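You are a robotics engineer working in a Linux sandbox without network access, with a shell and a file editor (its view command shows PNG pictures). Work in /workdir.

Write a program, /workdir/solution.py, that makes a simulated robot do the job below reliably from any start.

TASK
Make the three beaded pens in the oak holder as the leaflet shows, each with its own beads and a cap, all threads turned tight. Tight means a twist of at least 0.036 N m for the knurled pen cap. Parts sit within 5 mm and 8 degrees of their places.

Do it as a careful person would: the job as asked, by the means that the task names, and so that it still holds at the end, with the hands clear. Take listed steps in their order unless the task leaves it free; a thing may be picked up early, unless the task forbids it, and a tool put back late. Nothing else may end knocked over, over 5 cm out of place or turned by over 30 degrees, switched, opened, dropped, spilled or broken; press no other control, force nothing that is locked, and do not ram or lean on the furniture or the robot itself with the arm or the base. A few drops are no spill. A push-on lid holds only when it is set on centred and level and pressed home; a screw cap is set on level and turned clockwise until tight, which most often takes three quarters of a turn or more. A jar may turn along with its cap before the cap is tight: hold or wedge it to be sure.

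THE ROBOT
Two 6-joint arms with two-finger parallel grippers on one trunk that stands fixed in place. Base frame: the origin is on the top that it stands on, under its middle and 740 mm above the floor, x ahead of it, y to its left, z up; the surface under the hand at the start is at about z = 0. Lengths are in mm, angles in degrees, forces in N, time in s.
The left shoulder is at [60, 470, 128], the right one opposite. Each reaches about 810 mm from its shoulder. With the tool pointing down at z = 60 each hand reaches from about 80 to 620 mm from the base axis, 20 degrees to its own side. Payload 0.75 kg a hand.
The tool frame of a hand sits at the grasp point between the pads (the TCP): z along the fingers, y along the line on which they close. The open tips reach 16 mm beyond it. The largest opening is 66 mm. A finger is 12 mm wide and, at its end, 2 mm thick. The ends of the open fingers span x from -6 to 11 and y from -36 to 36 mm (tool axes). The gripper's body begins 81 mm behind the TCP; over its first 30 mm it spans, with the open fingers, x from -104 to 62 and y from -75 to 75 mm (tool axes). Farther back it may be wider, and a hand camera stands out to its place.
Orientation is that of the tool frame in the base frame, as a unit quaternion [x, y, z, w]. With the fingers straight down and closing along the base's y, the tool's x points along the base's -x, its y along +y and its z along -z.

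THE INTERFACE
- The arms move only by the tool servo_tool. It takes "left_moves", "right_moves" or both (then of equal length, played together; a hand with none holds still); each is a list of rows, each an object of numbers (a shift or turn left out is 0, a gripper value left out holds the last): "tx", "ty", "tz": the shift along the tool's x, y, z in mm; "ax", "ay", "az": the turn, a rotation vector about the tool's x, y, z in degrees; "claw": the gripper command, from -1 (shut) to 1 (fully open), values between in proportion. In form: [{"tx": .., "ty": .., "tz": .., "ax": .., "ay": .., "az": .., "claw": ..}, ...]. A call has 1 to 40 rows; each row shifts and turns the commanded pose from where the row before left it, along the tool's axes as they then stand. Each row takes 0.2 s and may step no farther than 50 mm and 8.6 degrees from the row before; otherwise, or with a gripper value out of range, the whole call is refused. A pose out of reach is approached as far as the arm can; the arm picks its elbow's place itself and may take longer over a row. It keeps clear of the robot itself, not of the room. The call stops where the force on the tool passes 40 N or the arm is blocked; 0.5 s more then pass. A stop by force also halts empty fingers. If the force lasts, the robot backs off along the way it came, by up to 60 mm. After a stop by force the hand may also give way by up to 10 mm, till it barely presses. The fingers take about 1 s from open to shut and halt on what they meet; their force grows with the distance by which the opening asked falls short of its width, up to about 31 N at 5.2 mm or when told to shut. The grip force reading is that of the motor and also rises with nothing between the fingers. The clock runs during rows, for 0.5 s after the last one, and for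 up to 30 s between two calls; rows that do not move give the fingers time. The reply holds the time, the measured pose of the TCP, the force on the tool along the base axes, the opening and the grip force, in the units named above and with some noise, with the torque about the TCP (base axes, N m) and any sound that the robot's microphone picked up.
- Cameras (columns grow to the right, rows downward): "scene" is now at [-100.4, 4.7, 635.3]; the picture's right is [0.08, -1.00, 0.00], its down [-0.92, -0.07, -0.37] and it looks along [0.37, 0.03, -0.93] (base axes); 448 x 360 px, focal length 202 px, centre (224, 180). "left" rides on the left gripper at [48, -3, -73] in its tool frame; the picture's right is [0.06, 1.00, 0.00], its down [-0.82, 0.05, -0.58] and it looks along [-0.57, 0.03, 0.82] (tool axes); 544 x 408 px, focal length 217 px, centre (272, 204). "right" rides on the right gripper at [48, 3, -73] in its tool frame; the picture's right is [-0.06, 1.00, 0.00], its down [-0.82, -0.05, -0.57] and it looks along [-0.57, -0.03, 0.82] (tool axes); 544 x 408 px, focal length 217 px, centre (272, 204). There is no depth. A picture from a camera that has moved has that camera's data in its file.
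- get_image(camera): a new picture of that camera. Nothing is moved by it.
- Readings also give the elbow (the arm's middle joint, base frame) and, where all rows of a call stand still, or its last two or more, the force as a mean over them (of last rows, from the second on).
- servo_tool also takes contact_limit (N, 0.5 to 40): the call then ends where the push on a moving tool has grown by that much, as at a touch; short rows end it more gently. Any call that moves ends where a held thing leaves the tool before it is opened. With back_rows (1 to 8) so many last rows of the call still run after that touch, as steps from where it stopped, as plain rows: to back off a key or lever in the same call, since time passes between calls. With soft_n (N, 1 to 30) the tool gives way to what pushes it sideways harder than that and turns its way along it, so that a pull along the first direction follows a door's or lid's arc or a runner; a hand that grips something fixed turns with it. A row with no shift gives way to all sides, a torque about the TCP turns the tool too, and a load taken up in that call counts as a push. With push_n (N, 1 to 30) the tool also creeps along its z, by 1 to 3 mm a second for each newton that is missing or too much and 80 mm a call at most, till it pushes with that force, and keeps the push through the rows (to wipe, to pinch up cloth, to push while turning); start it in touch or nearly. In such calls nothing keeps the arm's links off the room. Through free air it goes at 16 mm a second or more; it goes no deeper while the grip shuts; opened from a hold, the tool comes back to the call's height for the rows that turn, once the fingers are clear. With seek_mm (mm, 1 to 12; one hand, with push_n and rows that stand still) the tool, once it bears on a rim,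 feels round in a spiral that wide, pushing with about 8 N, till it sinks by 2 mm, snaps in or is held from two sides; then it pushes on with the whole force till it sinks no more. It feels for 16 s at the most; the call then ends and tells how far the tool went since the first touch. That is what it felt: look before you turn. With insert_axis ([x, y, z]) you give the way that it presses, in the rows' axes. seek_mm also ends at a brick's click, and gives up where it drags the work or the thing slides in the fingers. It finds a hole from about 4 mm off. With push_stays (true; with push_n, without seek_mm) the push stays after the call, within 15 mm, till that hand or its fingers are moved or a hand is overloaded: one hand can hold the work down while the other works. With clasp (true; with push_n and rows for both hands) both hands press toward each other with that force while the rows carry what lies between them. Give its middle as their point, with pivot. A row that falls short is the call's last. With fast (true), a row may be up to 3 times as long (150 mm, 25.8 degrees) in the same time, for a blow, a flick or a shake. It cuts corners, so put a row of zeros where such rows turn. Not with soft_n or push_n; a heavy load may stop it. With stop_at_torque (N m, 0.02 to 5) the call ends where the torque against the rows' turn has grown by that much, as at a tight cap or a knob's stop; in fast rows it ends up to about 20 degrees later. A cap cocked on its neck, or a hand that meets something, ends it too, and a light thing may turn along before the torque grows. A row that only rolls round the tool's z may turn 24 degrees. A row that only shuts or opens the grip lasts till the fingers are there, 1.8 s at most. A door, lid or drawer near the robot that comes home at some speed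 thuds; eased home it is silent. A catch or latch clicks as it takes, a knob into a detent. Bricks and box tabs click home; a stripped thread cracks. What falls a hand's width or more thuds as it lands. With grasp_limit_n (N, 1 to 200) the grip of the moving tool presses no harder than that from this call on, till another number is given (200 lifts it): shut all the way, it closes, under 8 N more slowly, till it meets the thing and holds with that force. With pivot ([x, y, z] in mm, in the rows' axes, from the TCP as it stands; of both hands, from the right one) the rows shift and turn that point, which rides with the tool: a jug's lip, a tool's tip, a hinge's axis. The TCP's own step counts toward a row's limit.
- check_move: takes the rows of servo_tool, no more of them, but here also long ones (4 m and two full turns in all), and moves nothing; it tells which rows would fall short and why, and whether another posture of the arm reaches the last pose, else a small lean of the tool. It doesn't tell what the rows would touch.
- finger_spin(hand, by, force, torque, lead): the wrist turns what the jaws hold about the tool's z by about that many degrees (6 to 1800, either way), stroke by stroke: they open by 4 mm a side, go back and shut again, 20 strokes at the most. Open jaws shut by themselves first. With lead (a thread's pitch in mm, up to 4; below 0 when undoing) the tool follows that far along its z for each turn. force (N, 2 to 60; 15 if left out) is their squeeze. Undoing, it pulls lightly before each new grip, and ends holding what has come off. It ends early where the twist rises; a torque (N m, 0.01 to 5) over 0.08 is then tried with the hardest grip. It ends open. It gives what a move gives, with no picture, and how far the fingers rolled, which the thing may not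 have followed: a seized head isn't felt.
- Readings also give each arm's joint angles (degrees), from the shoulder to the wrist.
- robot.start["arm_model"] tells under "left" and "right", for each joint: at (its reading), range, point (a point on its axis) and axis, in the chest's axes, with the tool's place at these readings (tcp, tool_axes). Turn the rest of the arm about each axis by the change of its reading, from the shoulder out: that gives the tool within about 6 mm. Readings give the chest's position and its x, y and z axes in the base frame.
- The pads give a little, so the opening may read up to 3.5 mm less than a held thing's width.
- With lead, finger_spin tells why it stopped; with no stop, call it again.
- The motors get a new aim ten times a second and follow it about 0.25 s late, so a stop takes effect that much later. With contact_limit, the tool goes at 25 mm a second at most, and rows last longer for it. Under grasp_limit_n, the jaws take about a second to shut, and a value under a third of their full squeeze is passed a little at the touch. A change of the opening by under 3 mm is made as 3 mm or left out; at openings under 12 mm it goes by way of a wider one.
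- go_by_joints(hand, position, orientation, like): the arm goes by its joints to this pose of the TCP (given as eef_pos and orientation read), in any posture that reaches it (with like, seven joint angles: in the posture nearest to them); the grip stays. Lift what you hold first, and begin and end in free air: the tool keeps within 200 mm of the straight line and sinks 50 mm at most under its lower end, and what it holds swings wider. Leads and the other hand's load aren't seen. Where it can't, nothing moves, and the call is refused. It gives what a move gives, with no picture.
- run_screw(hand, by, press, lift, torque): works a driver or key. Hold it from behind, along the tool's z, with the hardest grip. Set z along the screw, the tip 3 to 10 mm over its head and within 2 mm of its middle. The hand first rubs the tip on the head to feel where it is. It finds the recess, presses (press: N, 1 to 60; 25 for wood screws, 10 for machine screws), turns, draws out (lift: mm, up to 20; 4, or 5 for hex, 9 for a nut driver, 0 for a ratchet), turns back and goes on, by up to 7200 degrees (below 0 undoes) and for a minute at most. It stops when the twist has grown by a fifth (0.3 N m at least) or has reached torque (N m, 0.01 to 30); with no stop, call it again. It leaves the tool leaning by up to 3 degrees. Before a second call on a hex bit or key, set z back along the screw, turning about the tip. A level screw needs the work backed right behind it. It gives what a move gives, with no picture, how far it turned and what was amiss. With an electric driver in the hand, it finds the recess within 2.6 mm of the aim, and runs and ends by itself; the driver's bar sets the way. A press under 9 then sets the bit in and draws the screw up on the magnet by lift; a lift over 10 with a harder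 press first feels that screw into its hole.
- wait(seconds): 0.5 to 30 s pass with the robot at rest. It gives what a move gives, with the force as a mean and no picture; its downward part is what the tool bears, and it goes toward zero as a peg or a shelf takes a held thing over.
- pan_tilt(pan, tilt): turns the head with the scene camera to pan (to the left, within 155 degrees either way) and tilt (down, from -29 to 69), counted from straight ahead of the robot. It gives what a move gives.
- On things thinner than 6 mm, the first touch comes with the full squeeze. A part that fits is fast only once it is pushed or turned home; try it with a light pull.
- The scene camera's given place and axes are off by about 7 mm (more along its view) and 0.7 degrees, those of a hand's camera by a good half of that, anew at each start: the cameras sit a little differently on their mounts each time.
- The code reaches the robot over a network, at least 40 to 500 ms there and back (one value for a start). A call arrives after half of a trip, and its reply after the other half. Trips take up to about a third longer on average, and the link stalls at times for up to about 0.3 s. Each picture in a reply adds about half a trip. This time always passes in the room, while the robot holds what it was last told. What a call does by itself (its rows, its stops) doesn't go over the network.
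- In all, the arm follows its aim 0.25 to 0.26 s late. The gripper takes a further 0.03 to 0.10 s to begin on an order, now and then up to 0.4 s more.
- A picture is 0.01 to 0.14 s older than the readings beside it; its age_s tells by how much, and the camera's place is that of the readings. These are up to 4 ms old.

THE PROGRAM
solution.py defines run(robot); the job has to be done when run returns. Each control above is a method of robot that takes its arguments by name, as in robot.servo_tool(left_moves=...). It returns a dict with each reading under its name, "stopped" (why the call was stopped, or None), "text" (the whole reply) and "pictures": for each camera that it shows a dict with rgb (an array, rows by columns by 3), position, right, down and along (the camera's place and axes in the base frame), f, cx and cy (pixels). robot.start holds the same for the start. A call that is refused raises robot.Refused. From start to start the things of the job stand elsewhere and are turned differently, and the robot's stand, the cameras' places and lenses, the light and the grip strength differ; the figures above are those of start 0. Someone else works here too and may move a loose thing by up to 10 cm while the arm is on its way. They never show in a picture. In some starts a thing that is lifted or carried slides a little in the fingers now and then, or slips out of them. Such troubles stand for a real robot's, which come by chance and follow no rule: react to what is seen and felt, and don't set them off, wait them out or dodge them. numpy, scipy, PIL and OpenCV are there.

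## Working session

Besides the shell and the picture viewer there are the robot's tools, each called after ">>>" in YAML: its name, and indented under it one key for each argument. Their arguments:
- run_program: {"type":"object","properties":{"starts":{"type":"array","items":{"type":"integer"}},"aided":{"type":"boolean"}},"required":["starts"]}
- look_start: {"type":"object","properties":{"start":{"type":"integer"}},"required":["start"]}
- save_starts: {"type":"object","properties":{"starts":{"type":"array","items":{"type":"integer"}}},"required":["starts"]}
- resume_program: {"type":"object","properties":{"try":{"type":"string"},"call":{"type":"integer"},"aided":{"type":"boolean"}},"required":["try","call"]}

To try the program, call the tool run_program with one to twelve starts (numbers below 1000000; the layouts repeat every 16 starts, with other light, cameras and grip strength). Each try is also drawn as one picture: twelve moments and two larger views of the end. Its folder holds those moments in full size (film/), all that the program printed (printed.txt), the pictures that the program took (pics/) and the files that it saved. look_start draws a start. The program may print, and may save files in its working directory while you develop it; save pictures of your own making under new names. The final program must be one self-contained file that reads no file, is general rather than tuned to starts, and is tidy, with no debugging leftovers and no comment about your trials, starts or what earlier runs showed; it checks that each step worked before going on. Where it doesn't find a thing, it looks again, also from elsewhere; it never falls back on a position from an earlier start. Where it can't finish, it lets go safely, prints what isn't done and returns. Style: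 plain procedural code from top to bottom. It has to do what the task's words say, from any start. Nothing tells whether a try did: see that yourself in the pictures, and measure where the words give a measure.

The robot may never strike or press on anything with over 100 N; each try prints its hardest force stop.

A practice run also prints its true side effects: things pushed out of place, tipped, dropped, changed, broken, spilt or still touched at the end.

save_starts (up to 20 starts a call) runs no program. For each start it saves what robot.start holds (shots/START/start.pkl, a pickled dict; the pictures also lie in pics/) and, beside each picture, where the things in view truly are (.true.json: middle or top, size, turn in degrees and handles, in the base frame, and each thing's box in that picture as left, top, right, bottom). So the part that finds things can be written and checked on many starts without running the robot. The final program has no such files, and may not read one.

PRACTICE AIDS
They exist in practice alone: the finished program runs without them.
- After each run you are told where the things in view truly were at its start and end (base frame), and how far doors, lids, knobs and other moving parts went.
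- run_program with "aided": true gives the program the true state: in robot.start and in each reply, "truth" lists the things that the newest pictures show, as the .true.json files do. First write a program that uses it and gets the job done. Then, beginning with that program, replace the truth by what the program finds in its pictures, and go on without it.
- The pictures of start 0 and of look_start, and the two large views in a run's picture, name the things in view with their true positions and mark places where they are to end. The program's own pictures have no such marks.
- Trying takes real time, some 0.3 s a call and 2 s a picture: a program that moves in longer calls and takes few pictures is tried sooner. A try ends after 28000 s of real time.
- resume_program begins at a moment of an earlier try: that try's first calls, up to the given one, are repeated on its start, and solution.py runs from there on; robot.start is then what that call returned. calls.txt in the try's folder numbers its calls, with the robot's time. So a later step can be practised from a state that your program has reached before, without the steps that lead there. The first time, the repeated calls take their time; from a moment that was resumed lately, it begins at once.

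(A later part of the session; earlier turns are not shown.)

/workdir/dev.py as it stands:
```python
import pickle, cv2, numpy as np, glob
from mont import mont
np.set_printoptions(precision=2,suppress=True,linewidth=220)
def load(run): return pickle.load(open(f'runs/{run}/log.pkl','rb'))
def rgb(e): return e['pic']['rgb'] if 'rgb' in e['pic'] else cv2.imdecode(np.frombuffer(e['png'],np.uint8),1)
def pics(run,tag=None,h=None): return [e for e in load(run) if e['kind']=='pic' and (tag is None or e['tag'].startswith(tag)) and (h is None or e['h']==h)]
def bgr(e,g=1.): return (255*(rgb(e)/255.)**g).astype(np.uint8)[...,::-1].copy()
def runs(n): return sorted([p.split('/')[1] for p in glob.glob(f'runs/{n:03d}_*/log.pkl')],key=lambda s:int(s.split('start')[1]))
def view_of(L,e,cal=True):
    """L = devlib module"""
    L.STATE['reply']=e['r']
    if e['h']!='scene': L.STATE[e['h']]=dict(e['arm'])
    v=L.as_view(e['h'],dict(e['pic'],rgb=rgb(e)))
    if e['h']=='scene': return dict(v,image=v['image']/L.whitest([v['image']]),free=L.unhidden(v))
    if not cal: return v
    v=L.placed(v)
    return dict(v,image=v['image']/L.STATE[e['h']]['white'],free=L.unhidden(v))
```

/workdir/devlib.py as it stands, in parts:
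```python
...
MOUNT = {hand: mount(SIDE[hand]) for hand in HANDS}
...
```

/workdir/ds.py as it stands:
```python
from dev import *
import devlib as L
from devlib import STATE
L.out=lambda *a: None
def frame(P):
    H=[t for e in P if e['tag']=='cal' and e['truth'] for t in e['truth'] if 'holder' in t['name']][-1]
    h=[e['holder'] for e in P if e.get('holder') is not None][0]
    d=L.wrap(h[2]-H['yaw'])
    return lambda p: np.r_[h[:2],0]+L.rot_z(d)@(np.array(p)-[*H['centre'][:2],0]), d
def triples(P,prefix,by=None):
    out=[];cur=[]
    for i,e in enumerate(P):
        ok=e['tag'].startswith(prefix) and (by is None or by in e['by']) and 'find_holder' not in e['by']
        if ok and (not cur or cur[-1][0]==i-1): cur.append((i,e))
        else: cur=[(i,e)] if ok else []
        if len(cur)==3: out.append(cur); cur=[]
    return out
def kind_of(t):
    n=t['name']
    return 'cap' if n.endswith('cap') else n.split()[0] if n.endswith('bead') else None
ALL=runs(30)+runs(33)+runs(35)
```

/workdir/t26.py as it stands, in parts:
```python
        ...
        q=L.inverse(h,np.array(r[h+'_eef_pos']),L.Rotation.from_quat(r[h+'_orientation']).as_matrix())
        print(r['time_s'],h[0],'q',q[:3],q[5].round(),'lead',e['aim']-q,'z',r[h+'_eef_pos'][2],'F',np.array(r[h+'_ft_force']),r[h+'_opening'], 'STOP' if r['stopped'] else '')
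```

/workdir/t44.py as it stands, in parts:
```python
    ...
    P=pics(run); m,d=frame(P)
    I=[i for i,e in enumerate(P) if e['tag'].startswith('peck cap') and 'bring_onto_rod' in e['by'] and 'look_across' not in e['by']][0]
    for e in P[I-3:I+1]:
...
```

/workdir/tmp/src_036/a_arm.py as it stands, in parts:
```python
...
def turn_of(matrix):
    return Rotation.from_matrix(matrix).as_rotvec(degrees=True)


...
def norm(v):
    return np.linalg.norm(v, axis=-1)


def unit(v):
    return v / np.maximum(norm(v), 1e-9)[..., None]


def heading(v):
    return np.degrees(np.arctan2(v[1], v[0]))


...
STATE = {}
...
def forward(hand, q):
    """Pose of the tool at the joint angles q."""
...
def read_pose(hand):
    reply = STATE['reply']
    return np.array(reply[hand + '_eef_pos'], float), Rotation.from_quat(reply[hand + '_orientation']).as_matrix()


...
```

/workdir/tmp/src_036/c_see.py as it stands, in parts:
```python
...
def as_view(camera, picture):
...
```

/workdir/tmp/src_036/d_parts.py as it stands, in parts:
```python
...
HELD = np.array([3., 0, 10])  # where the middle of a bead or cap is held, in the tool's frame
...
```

```bash
cd /workdir && cat > t45.py <<'E'
from ds import *
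import sys
for run in sys.argv[1:]:
    P=pics(run); m,d=frame(P)
    for I,e in enumerate(P):
        if not(e['tag'].startswith('peck cap') and e['by'][0]=='bring_onto_rod'): continue
        v=view_of(L,e); p,R=v['tool']; c=p+R@L.HELD
        caps=[t for t in e['truth'] if t['name'].endswith('cap')]; cap=min(caps,key=lambda t:L.norm(m(t['centre'])-c))
        def bead(e): return min([t for t in e['truth'] if t['name'].endswith('bead')],key=lambda t:L.norm(m(t['centre'])-c))
        b=bead(e); b0=bead(P[I-1])
        x=L.unit(R[:,0]*[1,1,0]); y=np.cross(L.UP,x); F=np.array([x,y,L.UP])
        print(run,e['h'][0],'yaw',round(L.heading(x)),'cap',cap['centre'],cap['tilt'],'cap-bead',np.subtract(cap['centre'],b['centre']),'bead moved',np.subtract(b['centre'],b0['centre']),'cap-HELD (tool)',F@(m(cap['centre'])-c),'F',e['r'][e['h']+'_ft_force'])
E
python t45.py 036_start35 036_start28 036_start41
```

```text
036_start35 l yaw -119 cap [378.0, 32.0, 151.0] 1 cap-bead [-2.  0. 21.] bead moved [ 0. -1.  0.] cap-HELD (tool) [2.65 1.1  0.58] F [-7.0, 6.6, 3.0]
036_start35 l yaw -120 cap [377.0, 33.0, 151.0] 1 cap-bead [-3.  0. 21.] bead moved [ 0. -1.  0.] cap-HELD (tool) [2.   0.36 0.59] F [-0.8, 0.8, 6.1]
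036_start35 l yaw -120 cap [377.0, 32.0, 151.0] 1 cap-bead [-3. -1. 21.] bead moved [-1. -1.  0.] cap-HELD (tool) [2.56 0.47 0.56] F [-5.3, 5.0, 6.1]
036_start35 l yaw -120 cap [377.0, 32.0, 151.0] 1 cap-bead [-3.  0. 21.] bead moved [ 0. -2.  0.] cap-HELD (tool) [2.11 0.28 0.59] F [-1.0, 1.0, 5.2]
036_start35 l yaw -120 cap [378.0, 32.0, 151.0] 1 cap-bead [-3.  0. 21.] bead moved [ 1. -2.  0.] cap-HELD (tool) [2.4  1.   0.38] F [-4.8, 5.2, 5.3]
036_start35 l yaw -120 cap [377.0, 32.0, 151.0] 1 cap-bead [-3. -1. 21.] bead moved [-1. -1.  0.] cap-HELD (tool) [2.41 0.71 0.36] F [-3.3, 3.2, 6.5]
036_start35 l yaw -120 cap [378.0, 32.0, 151.0] 1 cap-bead [-3.  0. 21.] bead moved [ 0. -2.  0.] cap-HELD (tool) [2.33 0.5  0.49] F [-8.7, 7.7, 4.3]
036_start35 l yaw -120 cap [378.0, 32.0, 151.0] 1 cap-bead [-3.  0. 21.] bead moved [ 0. -2.  0.] cap-HELD (tool) [1.84 0.24 1.59] F [-8.5, 7.2, 4.1]
036_start35 l yaw -119 cap [378.0, 32.0, 151.0] 2 cap-bead [-3.  0. 21.] bead moved [ 0. -2.  0.] cap-HELD (tool) [1.62 0.69 1.17] F [1.4, -1.1, 6.2]
036_start35 l yaw -120 cap [377.0, 32.0, 151.0] 2 cap-bead [-3.  1. 21.] bead moved [ 0. -3.  0.] cap-HELD (tool) [1.11 0.44 1.26] F [-8.1, 7.3, 2.5]
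036_start35 l yaw -120 cap [376.0, 30.0, 151.0] 2 cap-bead [-4.  0. 21.] bead moved [ 0. -1.  0.] cap-HELD (tool) [1.6  0.57 1.27] F [-6.1, 8.4, 5.0]
036_start35 l yaw -120 cap [377.0, 30.0, 151.0] 2 cap-bead [-3.  0. 21.] bead moved [ 0. -1.  0.] cap-HELD (tool) [0.66 0.91 1.48] F [-7.8, 6.7, 3.8]
036_start35 l yaw -120 cap [377.0, 30.0, 151.0] 2 cap-bead [-2.  0. 21.] bead moved [-1. -1.  0.] cap-HELD (tool) [1.36 1.04 1.15] F [-5.2, 4.9, 4.8]
036_start35 l yaw -120 cap [377.0, 29.0, 151.0] 2 cap-bead [-2. -1. 21.] bead moved [ 0. -1.  0.] cap-HELD (tool) [1.58 0.8  1.37] F [-6.9, 5.5, 5.1]
036_start35 l yaw -100 cap [318.0, 44.0, 151.0] 1 cap-bead [-3.  0. 21.] bead moved [ 1. -2.  0.] cap-HELD (tool) [3.07 0.68 1.07] F [-4.6, 5.2, 4.8]
036_start35 l yaw -100 cap [318.0, 44.0, 151.0] 1 cap-bead [-2. -1. 21.] bead moved [ 0. -1.  0.] cap-HELD (tool) [2.4  0.57 1.29] F [-2.2, 3.2, 6.0]
036_start35 l yaw -100 cap [319.0, 44.0, 151.0] 1 cap-bead [-2.  0. 21.] bead moved [ 1. -2.  0.] cap-HELD (tool) [2.81 1.06 0.96] F [-4.1, 5.8, 4.8]
036_start35 l yaw -99 cap [319.0, 45.0, 151.0] 1 cap-bead [-2.  1. 21.] bead moved [ 1. -1.  0.] cap-HELD (tool) [2.59 0.9  1.29] F [-2.0, 2.4, 6.4]
036_start35 l yaw -100 cap [319.0, 41.0, 151.0] 1 cap-bead [-3. -1. 21.] bead moved [ 1. -2.  0.] cap-HELD (tool) [3.17 0.17 1.37] F [-1.2, 2.4, 9.2]
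036_start35 l yaw -100 cap [319.0, 42.0, 151.0] 1 cap-bead [-3. -1. 21.] bead moved [ 1. -1.  0.] cap-HELD (tool) [2.86 0.78 1.06] F [-4.2, 5.8, 5.2]
036_start35 l yaw -99 cap [319.0, 42.0, 151.0] 1 cap-bead [-2. -1. 21.] bead moved [ 0. -1.  0.] cap-HELD (tool) [2.94 0.35 1.27] F [-3.8, 6.5, 8.1]
036_start35 l yaw -99 cap [319.0, 42.0, 151.0] 1 cap-bead [-2.  0. 21.] bead moved [ 1. -2.  0.] cap-HELD (tool) [ 2.46  0.79 -0.04] F [-4.5, 4.1, 6.3]
036_start35 l yaw -100 cap [318.0, 42.0, 151.0] 1 cap-bead [-3.  0. 21.] bead moved [ 1. -2.  0.] cap-HELD (tool) [ 2.04  0.37 -0.14] F [-4.8, 6.1, 5.4]
036_start35 l yaw -100 cap [319.0, 43.0, 150.0] 1 cap-bead [-2.  1. 20.] bead moved [ 1. -2.  0.] cap-HELD (tool) [ 1.84  0.47 -1.02] F [-3.9, 6.3, 6.8]
036_start35 l yaw -100 cap [318.0, 42.0, 151.0] 1 cap-bead [-3.  0. 21.] bead moved [ 1. -2.  0.] cap-HELD (tool) [ 1.97  0.5  -0.03] F [-5.3, 7.3, 5.5]
036_start35 l yaw -100 cap [319.0, 41.0, 151.0] 1 cap-bead [-2. -1. 21.] bead moved [ 1. -2.  0.] cap-HELD (tool) [ 2.93  0.4  -0.22] F [0.7, 0.3, 9.6]
036_start35 l yaw -99 cap [320.0, 41.0, 148.0] 2 cap-bead [ 0. -1. 18.] bead moved [ 0. -1.  0.] cap-HELD (tool) [ 2.75  0.29 -0.65] F [-2.2, 2.8, 8.0]
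036_start35 l yaw -21 cap [259.0, 53.0, 150.0] 2 cap-bead [-3. -1. 20.] bead moved [ 3. -2.  0.] cap-HELD (tool) [-1.82 -0.03  0.35] F [-1.4, 3.6, 8.4]
036_start35 l yaw -21 cap [260.0, 54.0, 151.0] 2 cap-bead [-2. -1. 21.] bead moved [2. 0. 0.] cap-HELD (tool) [-1.82  0.85  0.95] F [-1.2, 5.0, 5.4]
036_start35 l yaw -20 cap [261.0, 54.0, 150.0] 2 cap-bead [-2. -1. 20.] bead moved [1. 0. 0.] cap-HELD (tool) [-2.1   0.78 -0.04] F [-1.8, 5.8, 5.0]
036_start35 l yaw -40 cap [259.0, 53.0, 150.0] 1 cap-bead [-3. -1. 20.] bead moved [ 1. -1.  0.] cap-HELD (tool) [-1.49  0.39 -0.05] F [-2.7, 4.6, 6.2]
036_start35 l yaw -30 cap [260.0, 53.0, 150.0] 2 cap-bead [-2.  0. 20.] bead moved [ 1. -1.  0.] cap-HELD (tool) [-1.96  0.05  0.11] F [-1.3, 5.8, 7.0]
036_start28 l yaw -31 cap [273.0, 75.0, 148.0] 1 cap-bead [ 0.  0. 18.] bead moved [ 1. -2.  0.] cap-HELD (tool) [0.73 0.75 0.29] F [-1.6, 3.7, 7.7]
036_start28 l yaw -109 cap [327.0, 52.0, 148.0] 0 cap-bead [ 0.  0. 18.] bead moved [0. 0. 0.] cap-HELD (tool) [-0.75  0.05  0.2 ] F [-5.7, 5.5, 5.5]
036_start28 l yaw -119 cap [384.0, 28.0, 148.0] 1 cap-bead [ 1.  0. 18.] bead moved [ 0. -2.  0.] cap-HELD (tool) [-0.85  0.52  0.65] F [-3.2, 2.7, 7.9]
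036_start41 l yaw -110 cap [233.0, -113.0, 148.0] 2 cap-bead [ 0.  0. 18.] bead moved [ 1. -2.  0.] cap-HELD (tool) [-0.89  0.33 -0.61] F [-0.6, 0.0, 7.5]
036_start41 l yaw -110 cap [284.0, -88.0, 148.0] 1 cap-bead [ 1.  0. 18.] bead moved [ 0. -2.  0.] cap-HELD (tool) [ 0.08  0.6  -0.4 ] F [-4.4, 8.8, 4.6]
036_start41 l yaw -90 cap [339.0, -61.0, 151.0] 0 cap-bead [ 1. -2. 21.] bead moved [1. 0. 0.] cap-HELD (tool) [ 2.02 -0.19  1.83] F [-2.8, 4.5, 5.2]
036_start41 l yaw -100 cap [338.0, -61.0, 148.0] 1 cap-bead [ 0.  0. 18.] bead moved [ 1. -3.  0.] cap-HELD (tool) [1.97 0.15 1.09] F [-7.2, 11.4, 2.5]
```

```bash
cd /workdir && cat > t46.py <<'E'
from ds import *
import sys
for run in runs(int(sys.argv[1])):
    P=pics(run)
    for h in L.HANDS:
        D=[];A=[];T=[]
        for e in P:
            if e['h']!=h: continue
            STATE['reply']=e['r']; STATE[h]=dict(e['arm'])
            v=L.as_view(h,dict(e['pic'],rgb=np.zeros((2,2,3))))
            p,R=L.forward(h,v['joints']); p0,R0=L.read_pose(h)
            D.append(p-p0); A.append(L.turn_of(R@R0.T)); T.append(R0.T@(p-p0))
        D=np.array(D);A=np.array(A)
        print(run,h[0],len(D),'shift',e['arm']['eye_shift'],'med',np.median(D,0),'sd',D.std(0),'ang',np.median(A,0),A.std(0))
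E
python t46.py 36
```

```text
036_start16 l 100 shift [ 0.54 -0.44  0.1 ] med [-0.15 -0.15  0.02] sd [0.23 0.22 0.4 ] ang [-0.07  0.07 -0.09] [0.06 0.06 0.06]
036_start16 r 147 shift [ 0.54 -0.44  0.1 ] med [-0.02 -0.01 -0.15] sd [0.25 0.29 0.34] ang [-0.08  0.07 -0.16] [0.07 0.06 0.07]
036_start17 l 98 shift [ 0.13  0.71 -0.12] med [ 0.17 -0.25 -0.19] sd [0.3  0.27 0.37] ang [ 0.04 -0.03  0.04] [0.07 0.07 0.07]
036_start17 r 137 shift [ 0.13  0.71 -0.12] med [0.06 0.15 0.02] sd [0.26 0.28 0.41] ang [ 0.04 -0.04 -0.02] [0.07 0.07 0.08]
036_start18 l 106 shift [ 0.74 -0.5  -0.11] med [-0.07  0.03 -0.48] sd [0.28 0.27 0.33] ang [-0.01  0.04  0.03] [0.05 0.07 0.09]
036_start18 r 148 shift [ 0.74 -0.5  -0.11] med [-0.12  0.02  0.05] sd [0.25 0.28 0.35] ang [ 0.01  0.04 -0.05] [0.07 0.06 0.08]
036_start21 l 116 shift [ 0.79  0.79 -1.61] med [-0.3  -0.06 -0.13] sd [0.31 0.27 0.33] ang [0.02 0.01 0.03] [0.07 0.07 0.07]
036_start21 r 148 shift [ 0.79  0.79 -1.61] med [ 0.06  0.09 -0.15] sd [0.25 0.25 0.37] ang [ 0.03  0.01 -0.03] [0.07 0.07 0.08]
036_start23 l 118 shift [ 0.03 -0.66 -1.3 ] med [ 0.42 -0.16 -0.25] sd [0.28 0.32 0.37] ang [ 0.02 -0.02 -0.04] [0.06 0.06 0.08]
036_start23 r 153 shift [ 0.03 -0.66 -1.3 ] med [-0.19 -0.   -0.33] sd [0.29 0.29 0.37] ang [ 0.01 -0.02 -0.11] [0.07 0.08 0.09]
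036_start24 l 136 shift [-0.51 -0.34 -0.01] med [-0.25 -0.22  0.02] sd [0.25 0.26 0.29] ang [-0.05 -0.03  0.01] [0.07 0.06 0.08]
036_start24 r 201 shift [-0.51 -0.34 -0.01] med [-0.11  0.02 -0.07] sd [0.24 0.27 0.29] ang [-0.05 -0.01 -0.07] [0.07 0.05 0.06]
036_start28 l 87 shift [ 0.3  -0.76  0.21] med [-0.15 -0.31 -0.2 ] sd [0.31 0.29 0.34] ang [ 0.   -0.02 -0.01] [0.07 0.08 0.09]
036_start28 r 145 shift [ 0.3  -0.76  0.21] med [ 0.1  -0.07 -0.17] sd [0.25 0.24 0.37] ang [ 0.   -0.   -0.08] [0.07 0.06 0.08]
036_start35 l 263 shift [ 0.97 -0.68  0.49] med [-2.83  0.37 -0.61] sd [0.85 0.7  0.5 ] ang [0.02 0.05 0.09] [0.06 0.06 0.07]
036_start35 r 193 shift [ 0.97 -0.68  0.49] med [-0.14  0.2  -0.39] sd [0.3  0.28 0.34] ang [0.02 0.06 0.01] [0.07 0.07 0.08]
036_start36 l 97 shift [-0.36  0.9  -0.01] med [ 0.04 -0.35  0.17] sd [0.25 0.2  0.26] ang [-0.14  0.02  0.09] [0.05 0.06 0.06]
036_start36 r 143 shift [-0.36  0.9  -0.01] med [ 0.13 -0.24  0.05] sd [0.2  0.27 0.27] ang [-0.13  0.02  0.  ] [0.07 0.06 0.06]
036_start38 l 118 shift [ 0.64 -0.7  -1.41] med [-0.13  0.1  -0.12] sd [0.3  0.26 0.35] ang [-0.01  0.02 -0.01] [0.06 0.06 0.07]
036_start38 r 164 shift [ 0.64 -0.7  -1.41] med [ 0.11 -0.15 -0.19] sd [0.26 0.25 0.4 ] ang [-0.01  0.01 -0.08] [0.07 0.07 0.07]
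036_start41 l 99 shift [-1.   -0.12 -1.35] med [ 0.11 -0.27 -0.24] sd [0.2  0.2  0.22] ang [-0.07  0.    0.06] [0.05 0.05 0.06]
036_start41 r 157 shift [-1.   -0.12 -1.35] med [ 0.19  0.03 -0.04] sd [0.2  0.21 0.23] ang [-0.08 -0.01 -0.02] [0.05 0.05 0.06]
036_start45 l 87 shift [-0.56  0.8  -0.31] med [-0.04  0.03  0.1 ] sd [0.32 0.3  0.32] ang [ 0.08 -0.02  0.02] [0.07 0.08 0.08]
036_start45 r 168 shift [-0.56  0.8  -0.31] med [0.31 0.27 0.36] sd [0.26 0.25 0.37] ang [ 0.09 -0.04 -0.06] [0.07 0.07 0.06]
```

```bash
cd /workdir && cat > t47.py <<'E'
from ds import *
import sys
run,h=sys.argv[1:3]
P=pics(run)
for k,e in enumerate([e for e in P if e['h']==h]):
    STATE['reply']=e['r']; STATE[h]=dict(e['arm'])
    v=L.as_view(h,dict(e['pic'],rgb=np.zeros((2,2,3))))
    p,R=L.forward(h,v['joints']); p0,R0=L.read_pose(h)
    if k%int(sys.argv[3])==0: print(e['r']['time_s'],e['tag'],'d',p-p0,'tool',R0.T@(p-p0),'yaw',round(L.heading(R0[:,0])),p0,e['arm']['eye_shift'])
E
python t47.py 036_start35 left 5; python - <<'E'
import pickle,numpy as np
from scipy.spatial.transform import Rotation as Ro
import sys; sys.path.insert(0,'/workdir')
import devlib as L
np.set_printoptions(precision=2,suppress=True)
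for n in range(16):
    s=pickle.load(open(f'/workdir/shots/{n}/start.pkl','rb'))
    o=[]
    for h in L.HANDS:
        R=Ro.from_quat(s[h+'_orientation']).as_matrix(); o.append(np.array(s['pictures'][h]['position'])-s[h+'_eef_pos']-R@L.MOUNT[h][0])
    print(n,*o)
E
```

```text
20.4 cal d [-4.3   0.99 -0.09] tool [-3.89  2.01 -0.59] yaw -40 [305.6  70.9 222.4] [ 3.09 -1.   -5.92]
39.0 cal d [1.08 1.54 2.65] tool [-2.78  1.07 -1.32] yaw -160 [238.7   6.2 199.5] [ 3.09 -1.   -5.92]
106.7 survey d [-0.55  0.13  0.02] tool [0.54 0.14 0.09] yaw -180 [276.6 158.1 202.4] [ 3.09 -1.   -5.92]
129.8 survey d [-1.35  0.56 -0.37] tool [1.25 0.57 0.62] yaw -180 [293.4 373.6 204. ] [ 3.09 -1.   -5.92]
198.9 pen pink d [-1.01  0.57 -0.7 ] tool [0.85 0.57 0.88] yaw -179 [411.7 272.7 187.6] [ 3.09 -1.   -5.92]
235.3 pen in pink d [-3.    0.52 -1.14] tool [-0.55  3.05  0.98] yaw -100 [347.4  68.4 179.5] [ 3.09 -1.   -5.92]
268.0 over teal d [-4.   -0.96  0.39] tool [-3.77 -1.2  -1.22] yaw 31 [313.4  41.3 156.2] [ 3.09 -1.   -5.92]
294.3 pen purple d [-1.14 -1.68 -0.49] tool [-0.95 -1.84  0.28] yaw 121 [388.4 239.5 188. ] [ 3.09 -1.   -5.92]
336.4 pen in purple d [-3.03 -0.12 -0.49] tool [-2.48  1.61 -0.8 ] yaw -30 [216.5  79.9 179. ] [ 3.09 -1.   -5.92]
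921.6 top cap d [-2.48  0.05 -0.83] tool [ 0.42 -2.32  1.14] yaw 111 [ 92.3 315.1  54.7] [ 3.09 -1.   -5.92]
937.5 top cap d [-2.22  0.04 -0.65] tool [ 0.98 -1.68  1.26] yaw 130 [121.9 327.1  54.9] [ 3.09 -1.   -5.92]
968.8 hover cap d [-1.96  0.55 -0.74] tool [-1.23 -1.78 -0.04] yaw 46 [261.2 224.4  50.8] [ 3.09 -1.   -5.92]
1017.4 rod pink cap d [-2.75  0.57 -0.35] tool [0.58 2.66 0.75] yaw -119 [422.1  42.1 174. ] [ 3.09 -1.   -5.92]
1052.9 rod pink cap d [-2.69  0.7  -0.18] tool [0.53 2.68 0.53] yaw -119 [401.7  73.1 174.6] [ 3.09 -1.   -5.92]
1094.9 rod pink cap d [-2.73  0.41 -0.81] tool [0.49 2.57 1.18] yaw -120 [362.7  75.2 179.5] [ 3.09 -1.   -5.92]
1145.0 peck cap d [-2.79  0.22 -0.75] tool [0.65 2.54 1.23] yaw -119 [381.7  38.5 163.4] [ 3.09 -1.   -5.92]
1200.4 rod pink cap d [-2.7   0.34 -0.01] tool [0.89 2.52 0.52] yaw -119 [422.5  41.4 181.1] [ 3.09 -1.   -5.92]
1236.7 rod pink cap d [-2.94  0.81 -1.11] tool [0.1  2.96 1.33] yaw -119 [400.1  74.3 176.2] [ 3.09 -1.   -5.92]
1309.2 is on cap d [-2.97 -0.78 -0.19] tool [-2.53  1.29 -1.18] yaw -10 [339.3   3.1 178.7] [ 3.09 -1.   -5.92]
1324.6 survey d [-4.83 -0.35 -0.5 ] tool [-4.81 -0.5  -0.57] yaw 10 [431.5 362.9 203.5] [ 3.09 -1.   -5.92]
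1395.8 top cap d [-2.66  0.69 -1.02] tool [1.71 1.17 2.07] yaw -169 [281.9 200.1  56.2] [ 3.09 -1.   -5.92]
1417.5 rod pink cap d [-2.89  0.38 -0.39] tool [0.76 2.69 0.91] yaw -119 [399.8  74.4 175.6] [ 3.09 -1.   -5.92]
1457.5 rod pink cap d [-3.14  0.12 -1.42] tool [0.6  2.79 1.93] yaw -120 [362.5  74.6 178.7] [ 3.09 -1.   -5.92]
1512.0 peck cap d [-2.46  0.3  -0.65] tool [0.5  2.28 1.05] yaw -119 [380.8  37.6 162.6] [ 3.09 -1.   -5.92]
1563.8 rod pink cap d [-2.63  0.42 -0.35] tool [0.63 2.5  0.76] yaw -119 [423.   40.7 180.1] [ 3.09 -1.   -5.92]
1601.8 rod pink cap d [-2.71  0.19 -0.79] tool [0.63 2.44 1.28] yaw -119 [401.9  73.2 175.8] [ 3.09 -1.   -5.92]
1644.0 rod pink cap d [-2.58  0.38 -0.84] tool [0.43 2.44 1.18] yaw -120 [361.7  75.  180.3] [ 3.09 -1.   -5.92]
1695.8 holder d [-2.3   2.26 -0.33] tool [-1.87  2.65  0.  ] yaw -100 [322.7  74.4 206.1] [ 3.09 -1.   -5.92]
1983.9 top cap d [-2.26  0.35 -1.24] tool [1.4  0.35 2.17] yaw -180 [272.3 302.2  55.6] [ 3.09 -1.   -5.92]
2013.2 rod teal cap d [-3.14  0.78 -1.39] tool [-0.91  3.22  1.1 ] yaw -99 [290.6  81.1 178.2] [ 3.09 -1.   -5.92]
2064.5 peck cap d [-2.77  0.58 -0.4 ] tool [-0.3   2.83  0.31] yaw -99 [319.3  52.  162.7] [ 3.09 -1.   -5.92]
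2117.3 rod teal cap d [-2.94  0.28 -0.67] tool [-0.16  2.94  0.7 ] yaw -99 [359.6  69.3 179.8] [ 3.09 -1.   -5.92]
2158.2 rod teal cap d [-2.8   0.01 -1.28] tool [-0.2   2.76  1.35] yaw -100 [327.6  91.4 179.2] [ 3.09 -1.   -5.92]
2211.7 rod teal cap d [-2.9   0.37 -1.22] tool [-0.48  2.93  1.12] yaw -100 [291.3  80.1 179.2] [ 3.09 -1.   -5.92]
2266.3 peck cap d [-2.89  0.51 -0.64] tool [-0.36  2.93  0.57] yaw -99 [320.7  50.5 163. ] [ 3.09 -1.   -5.92]
2315.7 survey d [-4.43 -0.18 -0.41] tool [-4.42  0.16 -0.53] yaw 0 [201.4 150.7 202.9] [ 3.09 -1.   -5.92]
2333.0 survey d [-1.25  0.08 -0.07] tool [1.21 0.09 0.3 ] yaw -179 [309.5 394.5 204.8] [ 3.09 -1.   -5.92]
2401.4 top cap d [-2.22  0.13 -0.29] tool [ 1.75 -0.64  1.25] yaw 160 [268.8 268.7  54.8] [ 3.09 -1.   -5.92]
2442.4 peck cap d [-2.66  0.35 -0.55] tool [-0.2   2.68  0.54] yaw -99 [320.   50.4 164.1] [ 3.09 -1.   -5.92]
2502.8 rod teal cap d [-2.89  0.34 -0.42] tool [-0.1   2.91  0.45] yaw -99 [355.4  68.4 179.6] [ 3.09 -1.   -5.92]
2541.7 rod teal cap d [-3.21  0.32 -1.55] tool [-0.57  3.22  1.46] yaw -100 [325.   89.6 178.8] [ 3.09 -1.   -5.92]
2580.8 rod teal cap d [-2.93  0.1  -1.23] tool [-0.25  2.9   1.27] yaw -100 [289.3  80.  178.8] [ 3.09 -1.   -5.92]
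2646.0 peck cap d [-3.02  0.61 -0.31] tool [-0.27  3.08  0.24] yaw -99 [321.9  49.3 161.5] [ 3.09 -1.   -5.92]
2701.0 find cap d [-2.35 -0.01 -0.65] tool [0.06 2.31 0.76] yaw -100 [354.8  68.  179.5] [ 3.09 -1.   -5.92]
2947.7 top cap d [-2.33 -0.76 -0.82] tool [ 1.06 -1.83  1.48] yaw 150 [203.5 318.2  55.2] [ 3.09 -1.   -5.92]
2991.8 peck cap d [-2.79  0.06 -0.91] tool [-2.73  0.92 -0.52] yaw -21 [252.3  53.1 163.2] [ 3.09 -1.   -5.92]
3052.6 rod purple cap d [-3.11  0.25 -0.94] tool [-3.09  0.83 -0.66] yaw -20 [240.9  98.4 179.8] [ 3.09 -1.   -5.92]
3091.9 rod purple cap d [-3.17  0.03 -1.22] tool [-2.73  2.01 -0.11] yaw -40 [218.5  85.9 178.9] [ 3.09 -1.   -5.92]
3134.5 rod purple cap d [-3.   -0.23 -0.83] tool [-2.59  1.68 -0.48] yaw -29 [213.6  42.2 179.8] [ 3.09 -1.   -5.92]
3189.2 holder d [-3.11  2.16 -0.28] tool [-1.62  3.43 -0.06] yaw -100 [323.2  74.8 207.2] [ 3.09 -1.   -5.92]
3462.1 survey d [-0.83  0.54 -0.38] tool [0.74 0.54 0.54] yaw -180 [302.6 133.5 202.8] [ 3.09 -1.   -5.92]
3485.1 survey d [-1.27  0.45 -0.44] tool [1.16 0.46 0.67] yaw -180 [312.7 393.1 205. ] [ 3.09 -1.   -5.92]
3569.5 find cap d [-2.84  0.59 -0.73] tool [-0.89  2.83  0.35] yaw -90 [286.5  85.  178. ] [ 3.09 -1.   -5.92]
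0 [ 0.14 -1.06 -1.9 ] [ 0.79 -0.85  0.18]
1 [-1.16 -0.16 -1.5 ] [-0.76 -0.65  0.29]
2 [ 0.54 -0.   -1.11] [0.79 0.45 0.18]
3 [-1.06 -0.2  -1.81] [-0.75 -0.65  0.1 ]
4 [ 0.34  1.04 -1.8 ] [0.04 1.   0.19]
5 [ 0.64  0.04 -1.5 ] [ 1.08 -0.25  0.08]
6 [ 0.74 -0.7  -1.61] [ 1.35 -0.45 -0.5 ]
7 [ 0.94 -0.31 -1.69] [0.59 0.1  0.08]
8 [-0.86 -0.56 -1.9 ] [-0.26 -0.95  0.09]
9 [-0.06  0.79 -1.39] [-0.55  0.53 -0.03]
10 [-1.22  0.74 -1.79] [-0.7   0.29 -0.  ]
11 [-0.02 -0.26 -1.31] [ 0.05 -0.75  0.2 ]
12 [ 0.63 -0.36 -1.6 ] [ 0.85 -0.2   0.11]
13 [-0.27 -0.96 -1.51] [ 0.05 -0.85 -0.1 ]
14 [ 0.44 -0.7  -1.71] [ 1.04 -0.6   0.39]
15 [ 0.74  0.64 -1.3 ] [0.25 0.55 0.1 ]
```

```bash
cd /workdir && cat > t48.py <<'E'
from ds import *
import sys
for run in runs(36)[:6]:
    P=pics(run)
    for h in L.HANDS:
        X=[];Y=[];tags=[];A=[]
        for e in P:
            if e['h']!=h: continue
            STATE['reply']=e['r']; p0,R0=L.read_pose(h)
            X.append(np.c_[np.eye(3),R0]); Y.append(np.array(e['pic']['position'])-p0-R0@L.MOUNT[h][0]); tags.append(e['tag'].split()[0])
        X=np.array(X);Y=np.array(Y); s=np.linalg.lstsq(X.reshape(-1,6),Y.ravel(),rcond=None)[0]; r=Y-X@s; tags=np.array(tags)
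        print(run,h[0],s,'sd',r.std(0),*[(t,r[tags==t].mean(0),r[tags==t].std(0)) for t in ('stroke','rod') if (tags==t).sum()>3])
E
python t48.py; sed -n 1,12p runs/036_start16/calls.txt | cut -c1-250; ls runs/036_start16/pics | head -5; cat runs/036_start16/pics/$(ls runs/036_start16/pics | grep json | sed -n 5p)
```

```text
036_start16 l [ 0.34 -0.69 -1.34  0.02  0.08  0.24] sd [0.2  0.21 0.41] ('stroke', array([ 0.15, -0.  ,  0.21]), array([0.18, 0.05, 0.13])) ('rod', array([ 0.  ,  0.11, -0.03]), array([0.21, 0.23, 0.38]))
036_start16 r [ 0.62 -0.42  0.26 -0.03 -0.01  0.39] sd [0.21 0.25 0.34] ('rod', array([ 0.04,  0.02, -0.18]), array([0.16, 0.18, 0.34]))
036_start17 l [ 0.38  0.65 -1.17 -0.07  0.06  0.4 ] sd [0.22 0.27 0.37] ('rod', array([ 0.1 ,  0.06, -0.29]), array([0.16, 0.14, 0.72]))
036_start17 r [ 0.06  0.77  0.13 -0.05 -0.04  0.33] sd [0.22 0.25 0.4 ] ('stroke', array([-0.15,  0.19,  0.25]), array([0.09, 0.15, 0.1 ])) ('rod', array([ 0.06,  0.01, -0.2 ]), array([0.21, 0.25, 0.5 ]))
036_start18 l [ 0.3  -0.82 -1.45  0.05  0.09  0.2 ] sd [0.25 0.26 0.33] ('rod', array([ 0.12, -0.06, -0.25]), array([0.18, 0.26, 0.26]))
036_start18 r [ 0.64 -0.54  0.23 -0.04  0.02  0.37] sd [0.23 0.25 0.35] ('stroke', array([-0.07, -0.17,  0.12]), array([0.06, 0.07, 0.18])) ('rod', array([ 0.02, -0.01, -0.23]), array([0.22, 0.21, 0.45]))
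036_start21 l [ 0.5   0.77 -1.53 -0.03  0.1   0.29] sd [0.26 0.25 0.33] ('stroke', array([-0.02, -0.01,  0.15]), array([0.18, 0.13, 0.12])) ('rod', array([ 0.11,  0.06, -0.28]), array([0.1 , 0.18, 0.47]))
036_start21 r [ 0.09  0.93  0.28 -0.05 -0.02  0.38] sd [0.23 0.23 0.37] ('rod', array([-0.04, -0.08, -0.1 ]), array([0.13, 0.19, 0.35]))
036_start23 l [ 0.39 -0.76 -1.29 -0.08  0.12  0.34] sd [0.25 0.29 0.35] ('stroke', array([-0.04,  0.07,  0.13]), array([0.15, 0.08, 0.2 ])) ('rod', array([ 0.06, -0.15,  0.05]), array([0.25, 0.39, 0.56]))
036_start23 r [ 0.74 -0.46  0.16  0.01 -0.01  0.3 ] sd [0.26 0.26 0.36] ('rod', array([-0.08,  0.02, -0.03]), array([0.21, 0.24, 0.57]))
036_start24 l [-0.74 -0.01 -1.15  0.    0.03  0.3 ] sd [0.25 0.24 0.3 ] ('rod', array([-0.08, -0.  , -0.44]), array([0.17, 0.16, 0.46]))
036_start24 r [-0.62 -0.31  0.28 -0.05 -0.02  0.4 ] sd [0.23 0.22 0.29] ('stroke', array([-0.03,  0.01,  0.1 ]), array([0.04, 0.01, 0.13])) ('rod', array([ 0.04, -0.02, -0.09]), array([0.15, 0.24, 0.39]))
1 0.9 s go_by_joints
2 1.8 s go_by_joints
3 5.5 s servo_tool
4 9.1 s servo_tool
5 10.2 s pan_tilt
6 10.3 s get_image
7 19.1 s servo_tool
8 19.9 s servo_tool
9 20.1 s get_image
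10 21.7 s servo_tool
11 21.9 s get_image
12 27.0 s servo_tool
000_left.json
000_left.png
000_right.json
000_right.png
000_scene.json
{"position": [289.3, -3.1, 302.3], "right": [-0.5994, -0.8004, 0.0117], "down": [-0.7225, 0.5473, 0.4225], "along": [-0.3445, 0.2447, -0.9063], "f": 217.1, "cx": 272.0, "cy": 204.0, "age_s": 0.105}
```

```bash
cd /workdir && cat > t49.py <<'E'
from ds import *
import sys
for run in runs(36)+runs(35):
    P=pics(run); o=[]
    for h in L.HANDS:
        X=[];Y=[];tags=[]
        for e in P:
            if e['h']!=h: continue
            STATE['reply']=e['r']; p0,R0=L.read_pose(h)
            X.append(np.c_[np.eye(3),R0]); Y.append(np.array(e['pic']['position'])-p0); tags.append(e['tag'].split()[0]); sh=e['arm']['eye_shift']
        X=np.array(X);Y=np.array(Y); tags=np.array(tags); c=tags=='cal'
        s=np.linalg.lstsq(X[c].reshape(-1,6),Y[c].ravel(),rcond=None)[0]; r=Y-X@s; r0=Y-X@np.r_[sh,L.MOUNT[h][0]]
        k=np.isin(tags,['peck','stroke','rod'])
        if k.any(): o+=[h[0],'new',r[k].mean(0),'old',r0[k].mean(0),'calmax',np.abs(r[c]).max().round(2)]
    print(run,*o)
E
python t49.py
```

```text
036_start16 l new [0.2  0.05 0.4 ] old [-0.01 -0.12  0.07] calmax 2.84 r new [ 0.09  0.   -0.19] old [ 0.13  0.18 -0.32] calmax 0.5
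036_start17 l new [ 0.26 -0.1  -0.02] old [ 0.34 -0.3  -0.35] calmax 0.87 r new [0.26 0.14 0.05] old [ 0.02  0.14 -0.08] calmax 0.61
036_start18 l new [ 0.23 -0.3  -0.06] old [ 0.08 -0.16 -0.6 ] calmax 1.09 r new [-0.07 -0.   -0.1 ] old [-0.11  0.07 -0.08] calmax 0.35
036_start21 l new [ 0.12 -0.09  0.12] old [-0.16 -0.11 -0.12] calmax 0.75 r new [-0.07 -0.01 -0.07] old [ 0.04  0.04 -0.31] calmax 0.53
036_start23 l new [ 0.01 -0.27  0.14] old [ 0.41 -0.35 -0.14] calmax 0.74 r new [-0.09  0.15  0.19] old [-0.3   0.03 -0.39] calmax 0.65
036_start24 l new [-0.2  -0.06 -0.24] old [-0.27 -0.26 -0.28] calmax 0.71 r new [ 0.06 -0.    0.1 ] old [-0.14  0.2  -0.06] calmax 0.43
036_start28 l new [-0.17  0.    0.12] old [-0.31 -0.3  -0.16] calmax 0.84 r new [0.11 0.14 0.09] old [ 0.05 -0.03 -0.17] calmax 0.88
036_start35 l new [ 0.03 -0.19 -0.04] old [-2.8   0.37 -0.75] calmax 0.59 r new [ 0.15  0.22 -0.01] old [-0.07  0.25 -0.55] calmax 0.77
036_start36 l new [-0.03 -0.04  0.06] old [ 0.13 -0.3   0.08] calmax 0.41 r new [-0.01 -0.08 -0.06] old [0.15 0.01 0.05] calmax 0.54
036_start38 l new [ 0.19 -0.2   0.17] old [ 0.03 -0.05  0.06] calmax 0.73 r new [-0.07 -0.07 -0.41] old [ 0.17 -0.11 -0.48] calmax 0.46
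036_start41 l new [ 0.08  0.04 -0.04] old [ 0.13 -0.21 -0.13] calmax 0.46 r new [-0.08 -0.05 -0.14] old [ 0.18  0.22 -0.11] calmax 0.41
036_start45 l new [0.25 0.32 0.04] old [-0.03 -0.05 -0.02] calmax 0.9 r new [ 0.01  0.12 -0.14] old [0.27 0.22 0.23] calmax 0.58
035_start18 r new [-0.15  0.18 -0.23] old [-0.13  0.11 -0.11] calmax 0.48
035_start19 l new [0.01 0.02 0.01] old [-0.16 -0.1  -0.29] calmax 0.41 r new [ 0.06 -0.    0.07] old [-0.26  0.19 -0.06] calmax 0.49
035_start20 l new [ 0.17 -0.05 -0.11] old [ 0.23 -0.19 -0.52] calmax 0.7 r new [0.18 0.05 0.13] old [-0.16  0.15 -0.39] calmax 0.67
035_start21 r new [-0.11 -0.12 -0.16] old [ 0.09 -0.03 -0.21] calmax 0.84
035_start22 l new [-0.   -0.17  0.03] old [0.05 0.09 0.18] calmax 0.57 r new [-0.07  0.04 -0.29] old [ 0.22  0.03 -0.36] calmax 0.4
035_start24 r new [0.17 0.09 0.18] old [-0.06  0.17 -0.13] calmax 0.79
035_start25 l new [-0.04 -0.2   0.03] old [-0.02 -0.16 -0.33] calmax 0.85 r new [ 0.1   0.07 -0.3 ] old [ 0.28  0.32 -0.23] calmax 0.74
035_start26 l new [-0.06  0.24 -0.2 ] old [ 0.06 -0.22 -0.44] calmax 0.68 r new [ 0.09 -0.08 -0.11] old [-0.01  0.49 -0.24] calmax 1.32
035_start27 l new [ 0.16  0.03 -0.05] old [-0.14  0.17 -0.02] calmax 0.85 r new [0.37 0.02 0.13] old [ 0.19  0.4  -0.23] calmax 0.61
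035_start29 l new [-0.23  0.04 -0.08] old [-0.34 -0.15 -0.2 ] calmax 0.69 r new [0.09 0.12 0.05] old [ 0.01  0.39 -0.01] calmax 0.78
035_start30 l new [ 0.17  0.05 -0.06] old [-0.39  0.2  -0.19] calmax 0.91 r new [-0.04 -0.01 -0.14] old [-0.18  0.26 -0.1 ] calmax 0.74
035_start31 l new [ 0.07 -0.02 -0.03] old [0.03 0.23 0.01] calmax 0.37 r new [0.07 0.07 0.1 ] old [0.03 0.31 0.09] calmax 0.87
```

```bash
cd /workdir && for x in "24 570 640" "24 1080 1160" "16 700 755" "18 380 420" "23 1780 1885" "38 600 840"; do set -- $x; echo "== $x"; awk -v a=$2 -v b=$3 '$1>a && $1<b' runs/036_start$1/out.txt | grep -E "examine|TROUBLE|grip|hover|lying|no way|THREAD|tight" | cut -c1-230; done
```

```text
== 24 570 640
 575.2 examine white [137.9  352.45  15.2 ] clear 0.38 colour 1.0 [0.18 0.47 0.87] 0.37 [0. 0. 1.] ('err', array([-249.87,  524.96,   -0.8 ]), 0)
 586.1 examine white [186.35  -1.4   58.  ] clear 0.26 colour 1.0 [-0.68 -0.36  0.64] 0.0 [0. 0. 1.] ('err', array([-201.42,  171.11,   42.  ]), 0)
 598.6 examine white [388.4  410.85   7.2 ] clear 0.47 colour 1.0 [-0.61  0.19  0.77] 0.0 [0. 0. 1.] ('err', array([  0.63, 583.36,  -8.8 ]), 0)
 607.9 examine white [428.75 421.85  58.8 ] clear 0.32 colour 1.0 [-0.34 -0.69  0.64] 0.01 [0. 0. 1.] ('err', array([ 40.98, 594.36,  42.8 ]), 0)
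 614.9 examine white [414.35 247.95  50.2 ] clear 0.69 colour 0.44 [-0.68 -0.54  0.5 ] 0.02 [0. 0. 1.] ('err', array([ 26.58, 420.46,  34.2 ]), 0)
 632.2 examine white [ 529.45 -126.25   19.2 ] clear 0.57 colour 1.0 [-0.61  0.47  0.64] 0.08 [0. 0. 1.] ('err', array([141.68,  46.26,   3.2 ]), 0)
 632.2 TROUBLE in put_on no white part was found
== 24 1080 1160
1091.2 THREADED black 1.21 1.0 [ -0.5  -0.3 130. ] ('err', array([ 0.19, -0.43,  0.  ]), 0)
1101.9 examine blue [ 322.05 -312.9     9.8 ] clear 0.97 colour 1.0 [-0.16 -0.06  0.98] -0.01 [0. 0. 1.] ('err', array([0.14, 0.15, 1.8 ]), 90)
1113.5 lying [ 321.95 -312.9     9.  ] 1.01 [-0.04  1.    0.  ] 0.6 ('err', array([0.04, 0.15, 1.  ]), 90)
1120.6 hover [-0.5  1.5  0. ] 1.14 1.0 grip [ 3.57 92.4  38.  ]
1127.7 grip cube 15.2 height 0.54
1155.6 examine blue [ 335.5 -254.6   18.8] clear 0.58 colour 1.0 [-0.06  0.86  0.5 ] -0.0 [0. 0. 1.] ('err', array([ 1.09, -3.65,  2.8 ]), 90)
1155.6 TROUBLE in put_on no blue part was found
== 16 700 755
 700.9 hover [ 0.4 -0.2  0. ] 1.11 1.0 grip [ 0.  86.4 29. ]
 704.4 grip round 17.0 height 0.38
 741.5 THREADED black 1.17 1.0 [ -1.    0.7 130. ] ('err', array([0.14, 0.74, 0.  ]), 0)
 750.5 examine blue [ 264.1  -124.65    9.2 ] clear 0.5 colour 0.0 [0. 0. 1.] 0.23 [0. 0. 1.] ('err', array([21.62, 56.97, -6.8 ]), 0)
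 750.5 TROUBLE in put_on no blue part was found
== 18 380 420
 402.8 examine purple [ 343.1  -161.85   12.8 ] clear 0.25 colour 0.0 [-0.61 -0.54  0.57] 0.02 [0. 0. 1.] ('err', array([-67.94, -64.39,   4.8 ]), 0)
 418.7 examine purple [413.3  252.95  59.2 ] clear 0.44 colour 0.0 [ 0.86 -0.04  0.5 ] 0.18 [0. 0. 1.] ('err', array([  2.26, 350.41,  51.2 ]), 0)
 418.7 TROUBLE in put_on no purple part was found
== 23 1780 1885
1835.2 THREADED cap 0.98 1.0 [  0.8  -1.2 146. ] ('err', array([ 2.36, -0.2 ,  0.  ]), 1)
1855.9 examine cap [419.9  -71.25  53.8 ] clear 0.19 colour 1.0 [-0.65  0.4   0.64] 0.03 [-0.3   0.95  0.  ] ('err', array([ 47.06, -26.62, -92.2 ]), 0)
1871.0 examine cap [419.85 276.4   49.8 ] clear 0.27 colour 1.0 [-0.03  0.71  0.71] 0.0 [-0.04 -1.    0.  ] ('err', array([174.  ,  -2.97,  33.8 ]), 0)
1880.5 examine cap [441.  203.8  49.8] clear 0.33 colour 0.78 [-0.04 -0.77  0.64] -0.0 [ 0.06 -1.    0.  ] ('err', array([195.15, -75.57,  33.8 ]), 0)
1880.5 TROUBLE in close_pen no cap part was found
== 38 600 840
 612.9 THREADED white 1.14 1.0 [  0.9  -0.2 114. ] ('err', array([ 0.26, -1.14,  0.  ]), 0)
 625.4 examine red [ 192.85 -382.25    9.4 ] clear 0.85 colour 1.0 [-0.85  0.17  0.5 ] -0.01 [0.99 0.13 0.  ] ('err', array([-1.33,  0.41,  0.4 ]), 90)
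 625.4 TROUBLE in choose the right hand has no way to [ 193. -382.    9.]
 625.4 TROUBLE in choose the right hand has no way to [ 193. -382.    9.]
 625.4 lying [ 192.85 -382.25    9.4 ] 0.85 [-0.13  0.99  0.  ] 0.0 ('err', array([-1.33,  0.41,  0.4 ]), 90)
 631.1 hover [-0.5  0.1  0. ] 1.0 1.0 grip [  1.9 187.6  29. ]
 637.0 grip rough 18.3 height 0.36
 654.8 examine red [ 331.5 -324.7   14.4] clear 1.05 colour 1.0 [0. 0. 1.] 0.65 [0. 0. 1.] ('err', array([-1.71,  0.04, -1.6 ]), 180)
 657.8 hover [-0.1 -0.2  0. ] 1.1 1.0 grip [  0.  261.2  29. ]
 673.4 grip faceted 16.2 height -0.56
 719.3 THREADED red 0.77 1.0 [  0.4  -0.2 114. ] ('err', array([ 0.97, -0.29,  0.  ]), 180)
 729.7 examine pink [ 451.75 -325.     14.4 ] clear 1.07 colour 1.0 [0. 0. 1.] 0.69 [0. 0. 1.] ('err', array([-1.46, -0.19, -1.6 ]), 0)
 731.8 hover [ 0.2 -0.1  0. ] 0.97 1.0 grip [  0. 346.  29.]
 737.5 grip round 16.5 height -0.82
 787.5 THREADED pink 0.88 1.0 [  0.5  -0.4 114. ] ('err', array([ 0.27, -0.65,  0.  ]), 0)
 798.7 examine orange [ 181.5 -265.7   14.6] clear 0.21 colour 0.0 [ 0.81 -0.12  0.57] 0.0 [-0.72  0.69  0.  ] ('err', array([ 6.29, 62.95,  6.6 ]), 180)
 817.5 examine orange [387.6  521.45  18.6 ] clear 0.48 colour 0.42 [-0.27  0.5   0.82] 0.0 [0.96 0.29 0.  ] ('err', array([212.39, 850.1 ,  10.6 ]), 180)
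 817.5 tight route left (np.float64(-4.353109666981595), -2) [432.  497.7  82.1] [334.74 437.32 269.61]
 835.6 examine orange [352.4 -68.1  49.8] clear 0.43 colour 0.0 [0.81 0.29 0.5 ] 0.04 [-0.56  0.83  0.  ] -
 835.6 TROUBLE in put_on no orange part was found
```

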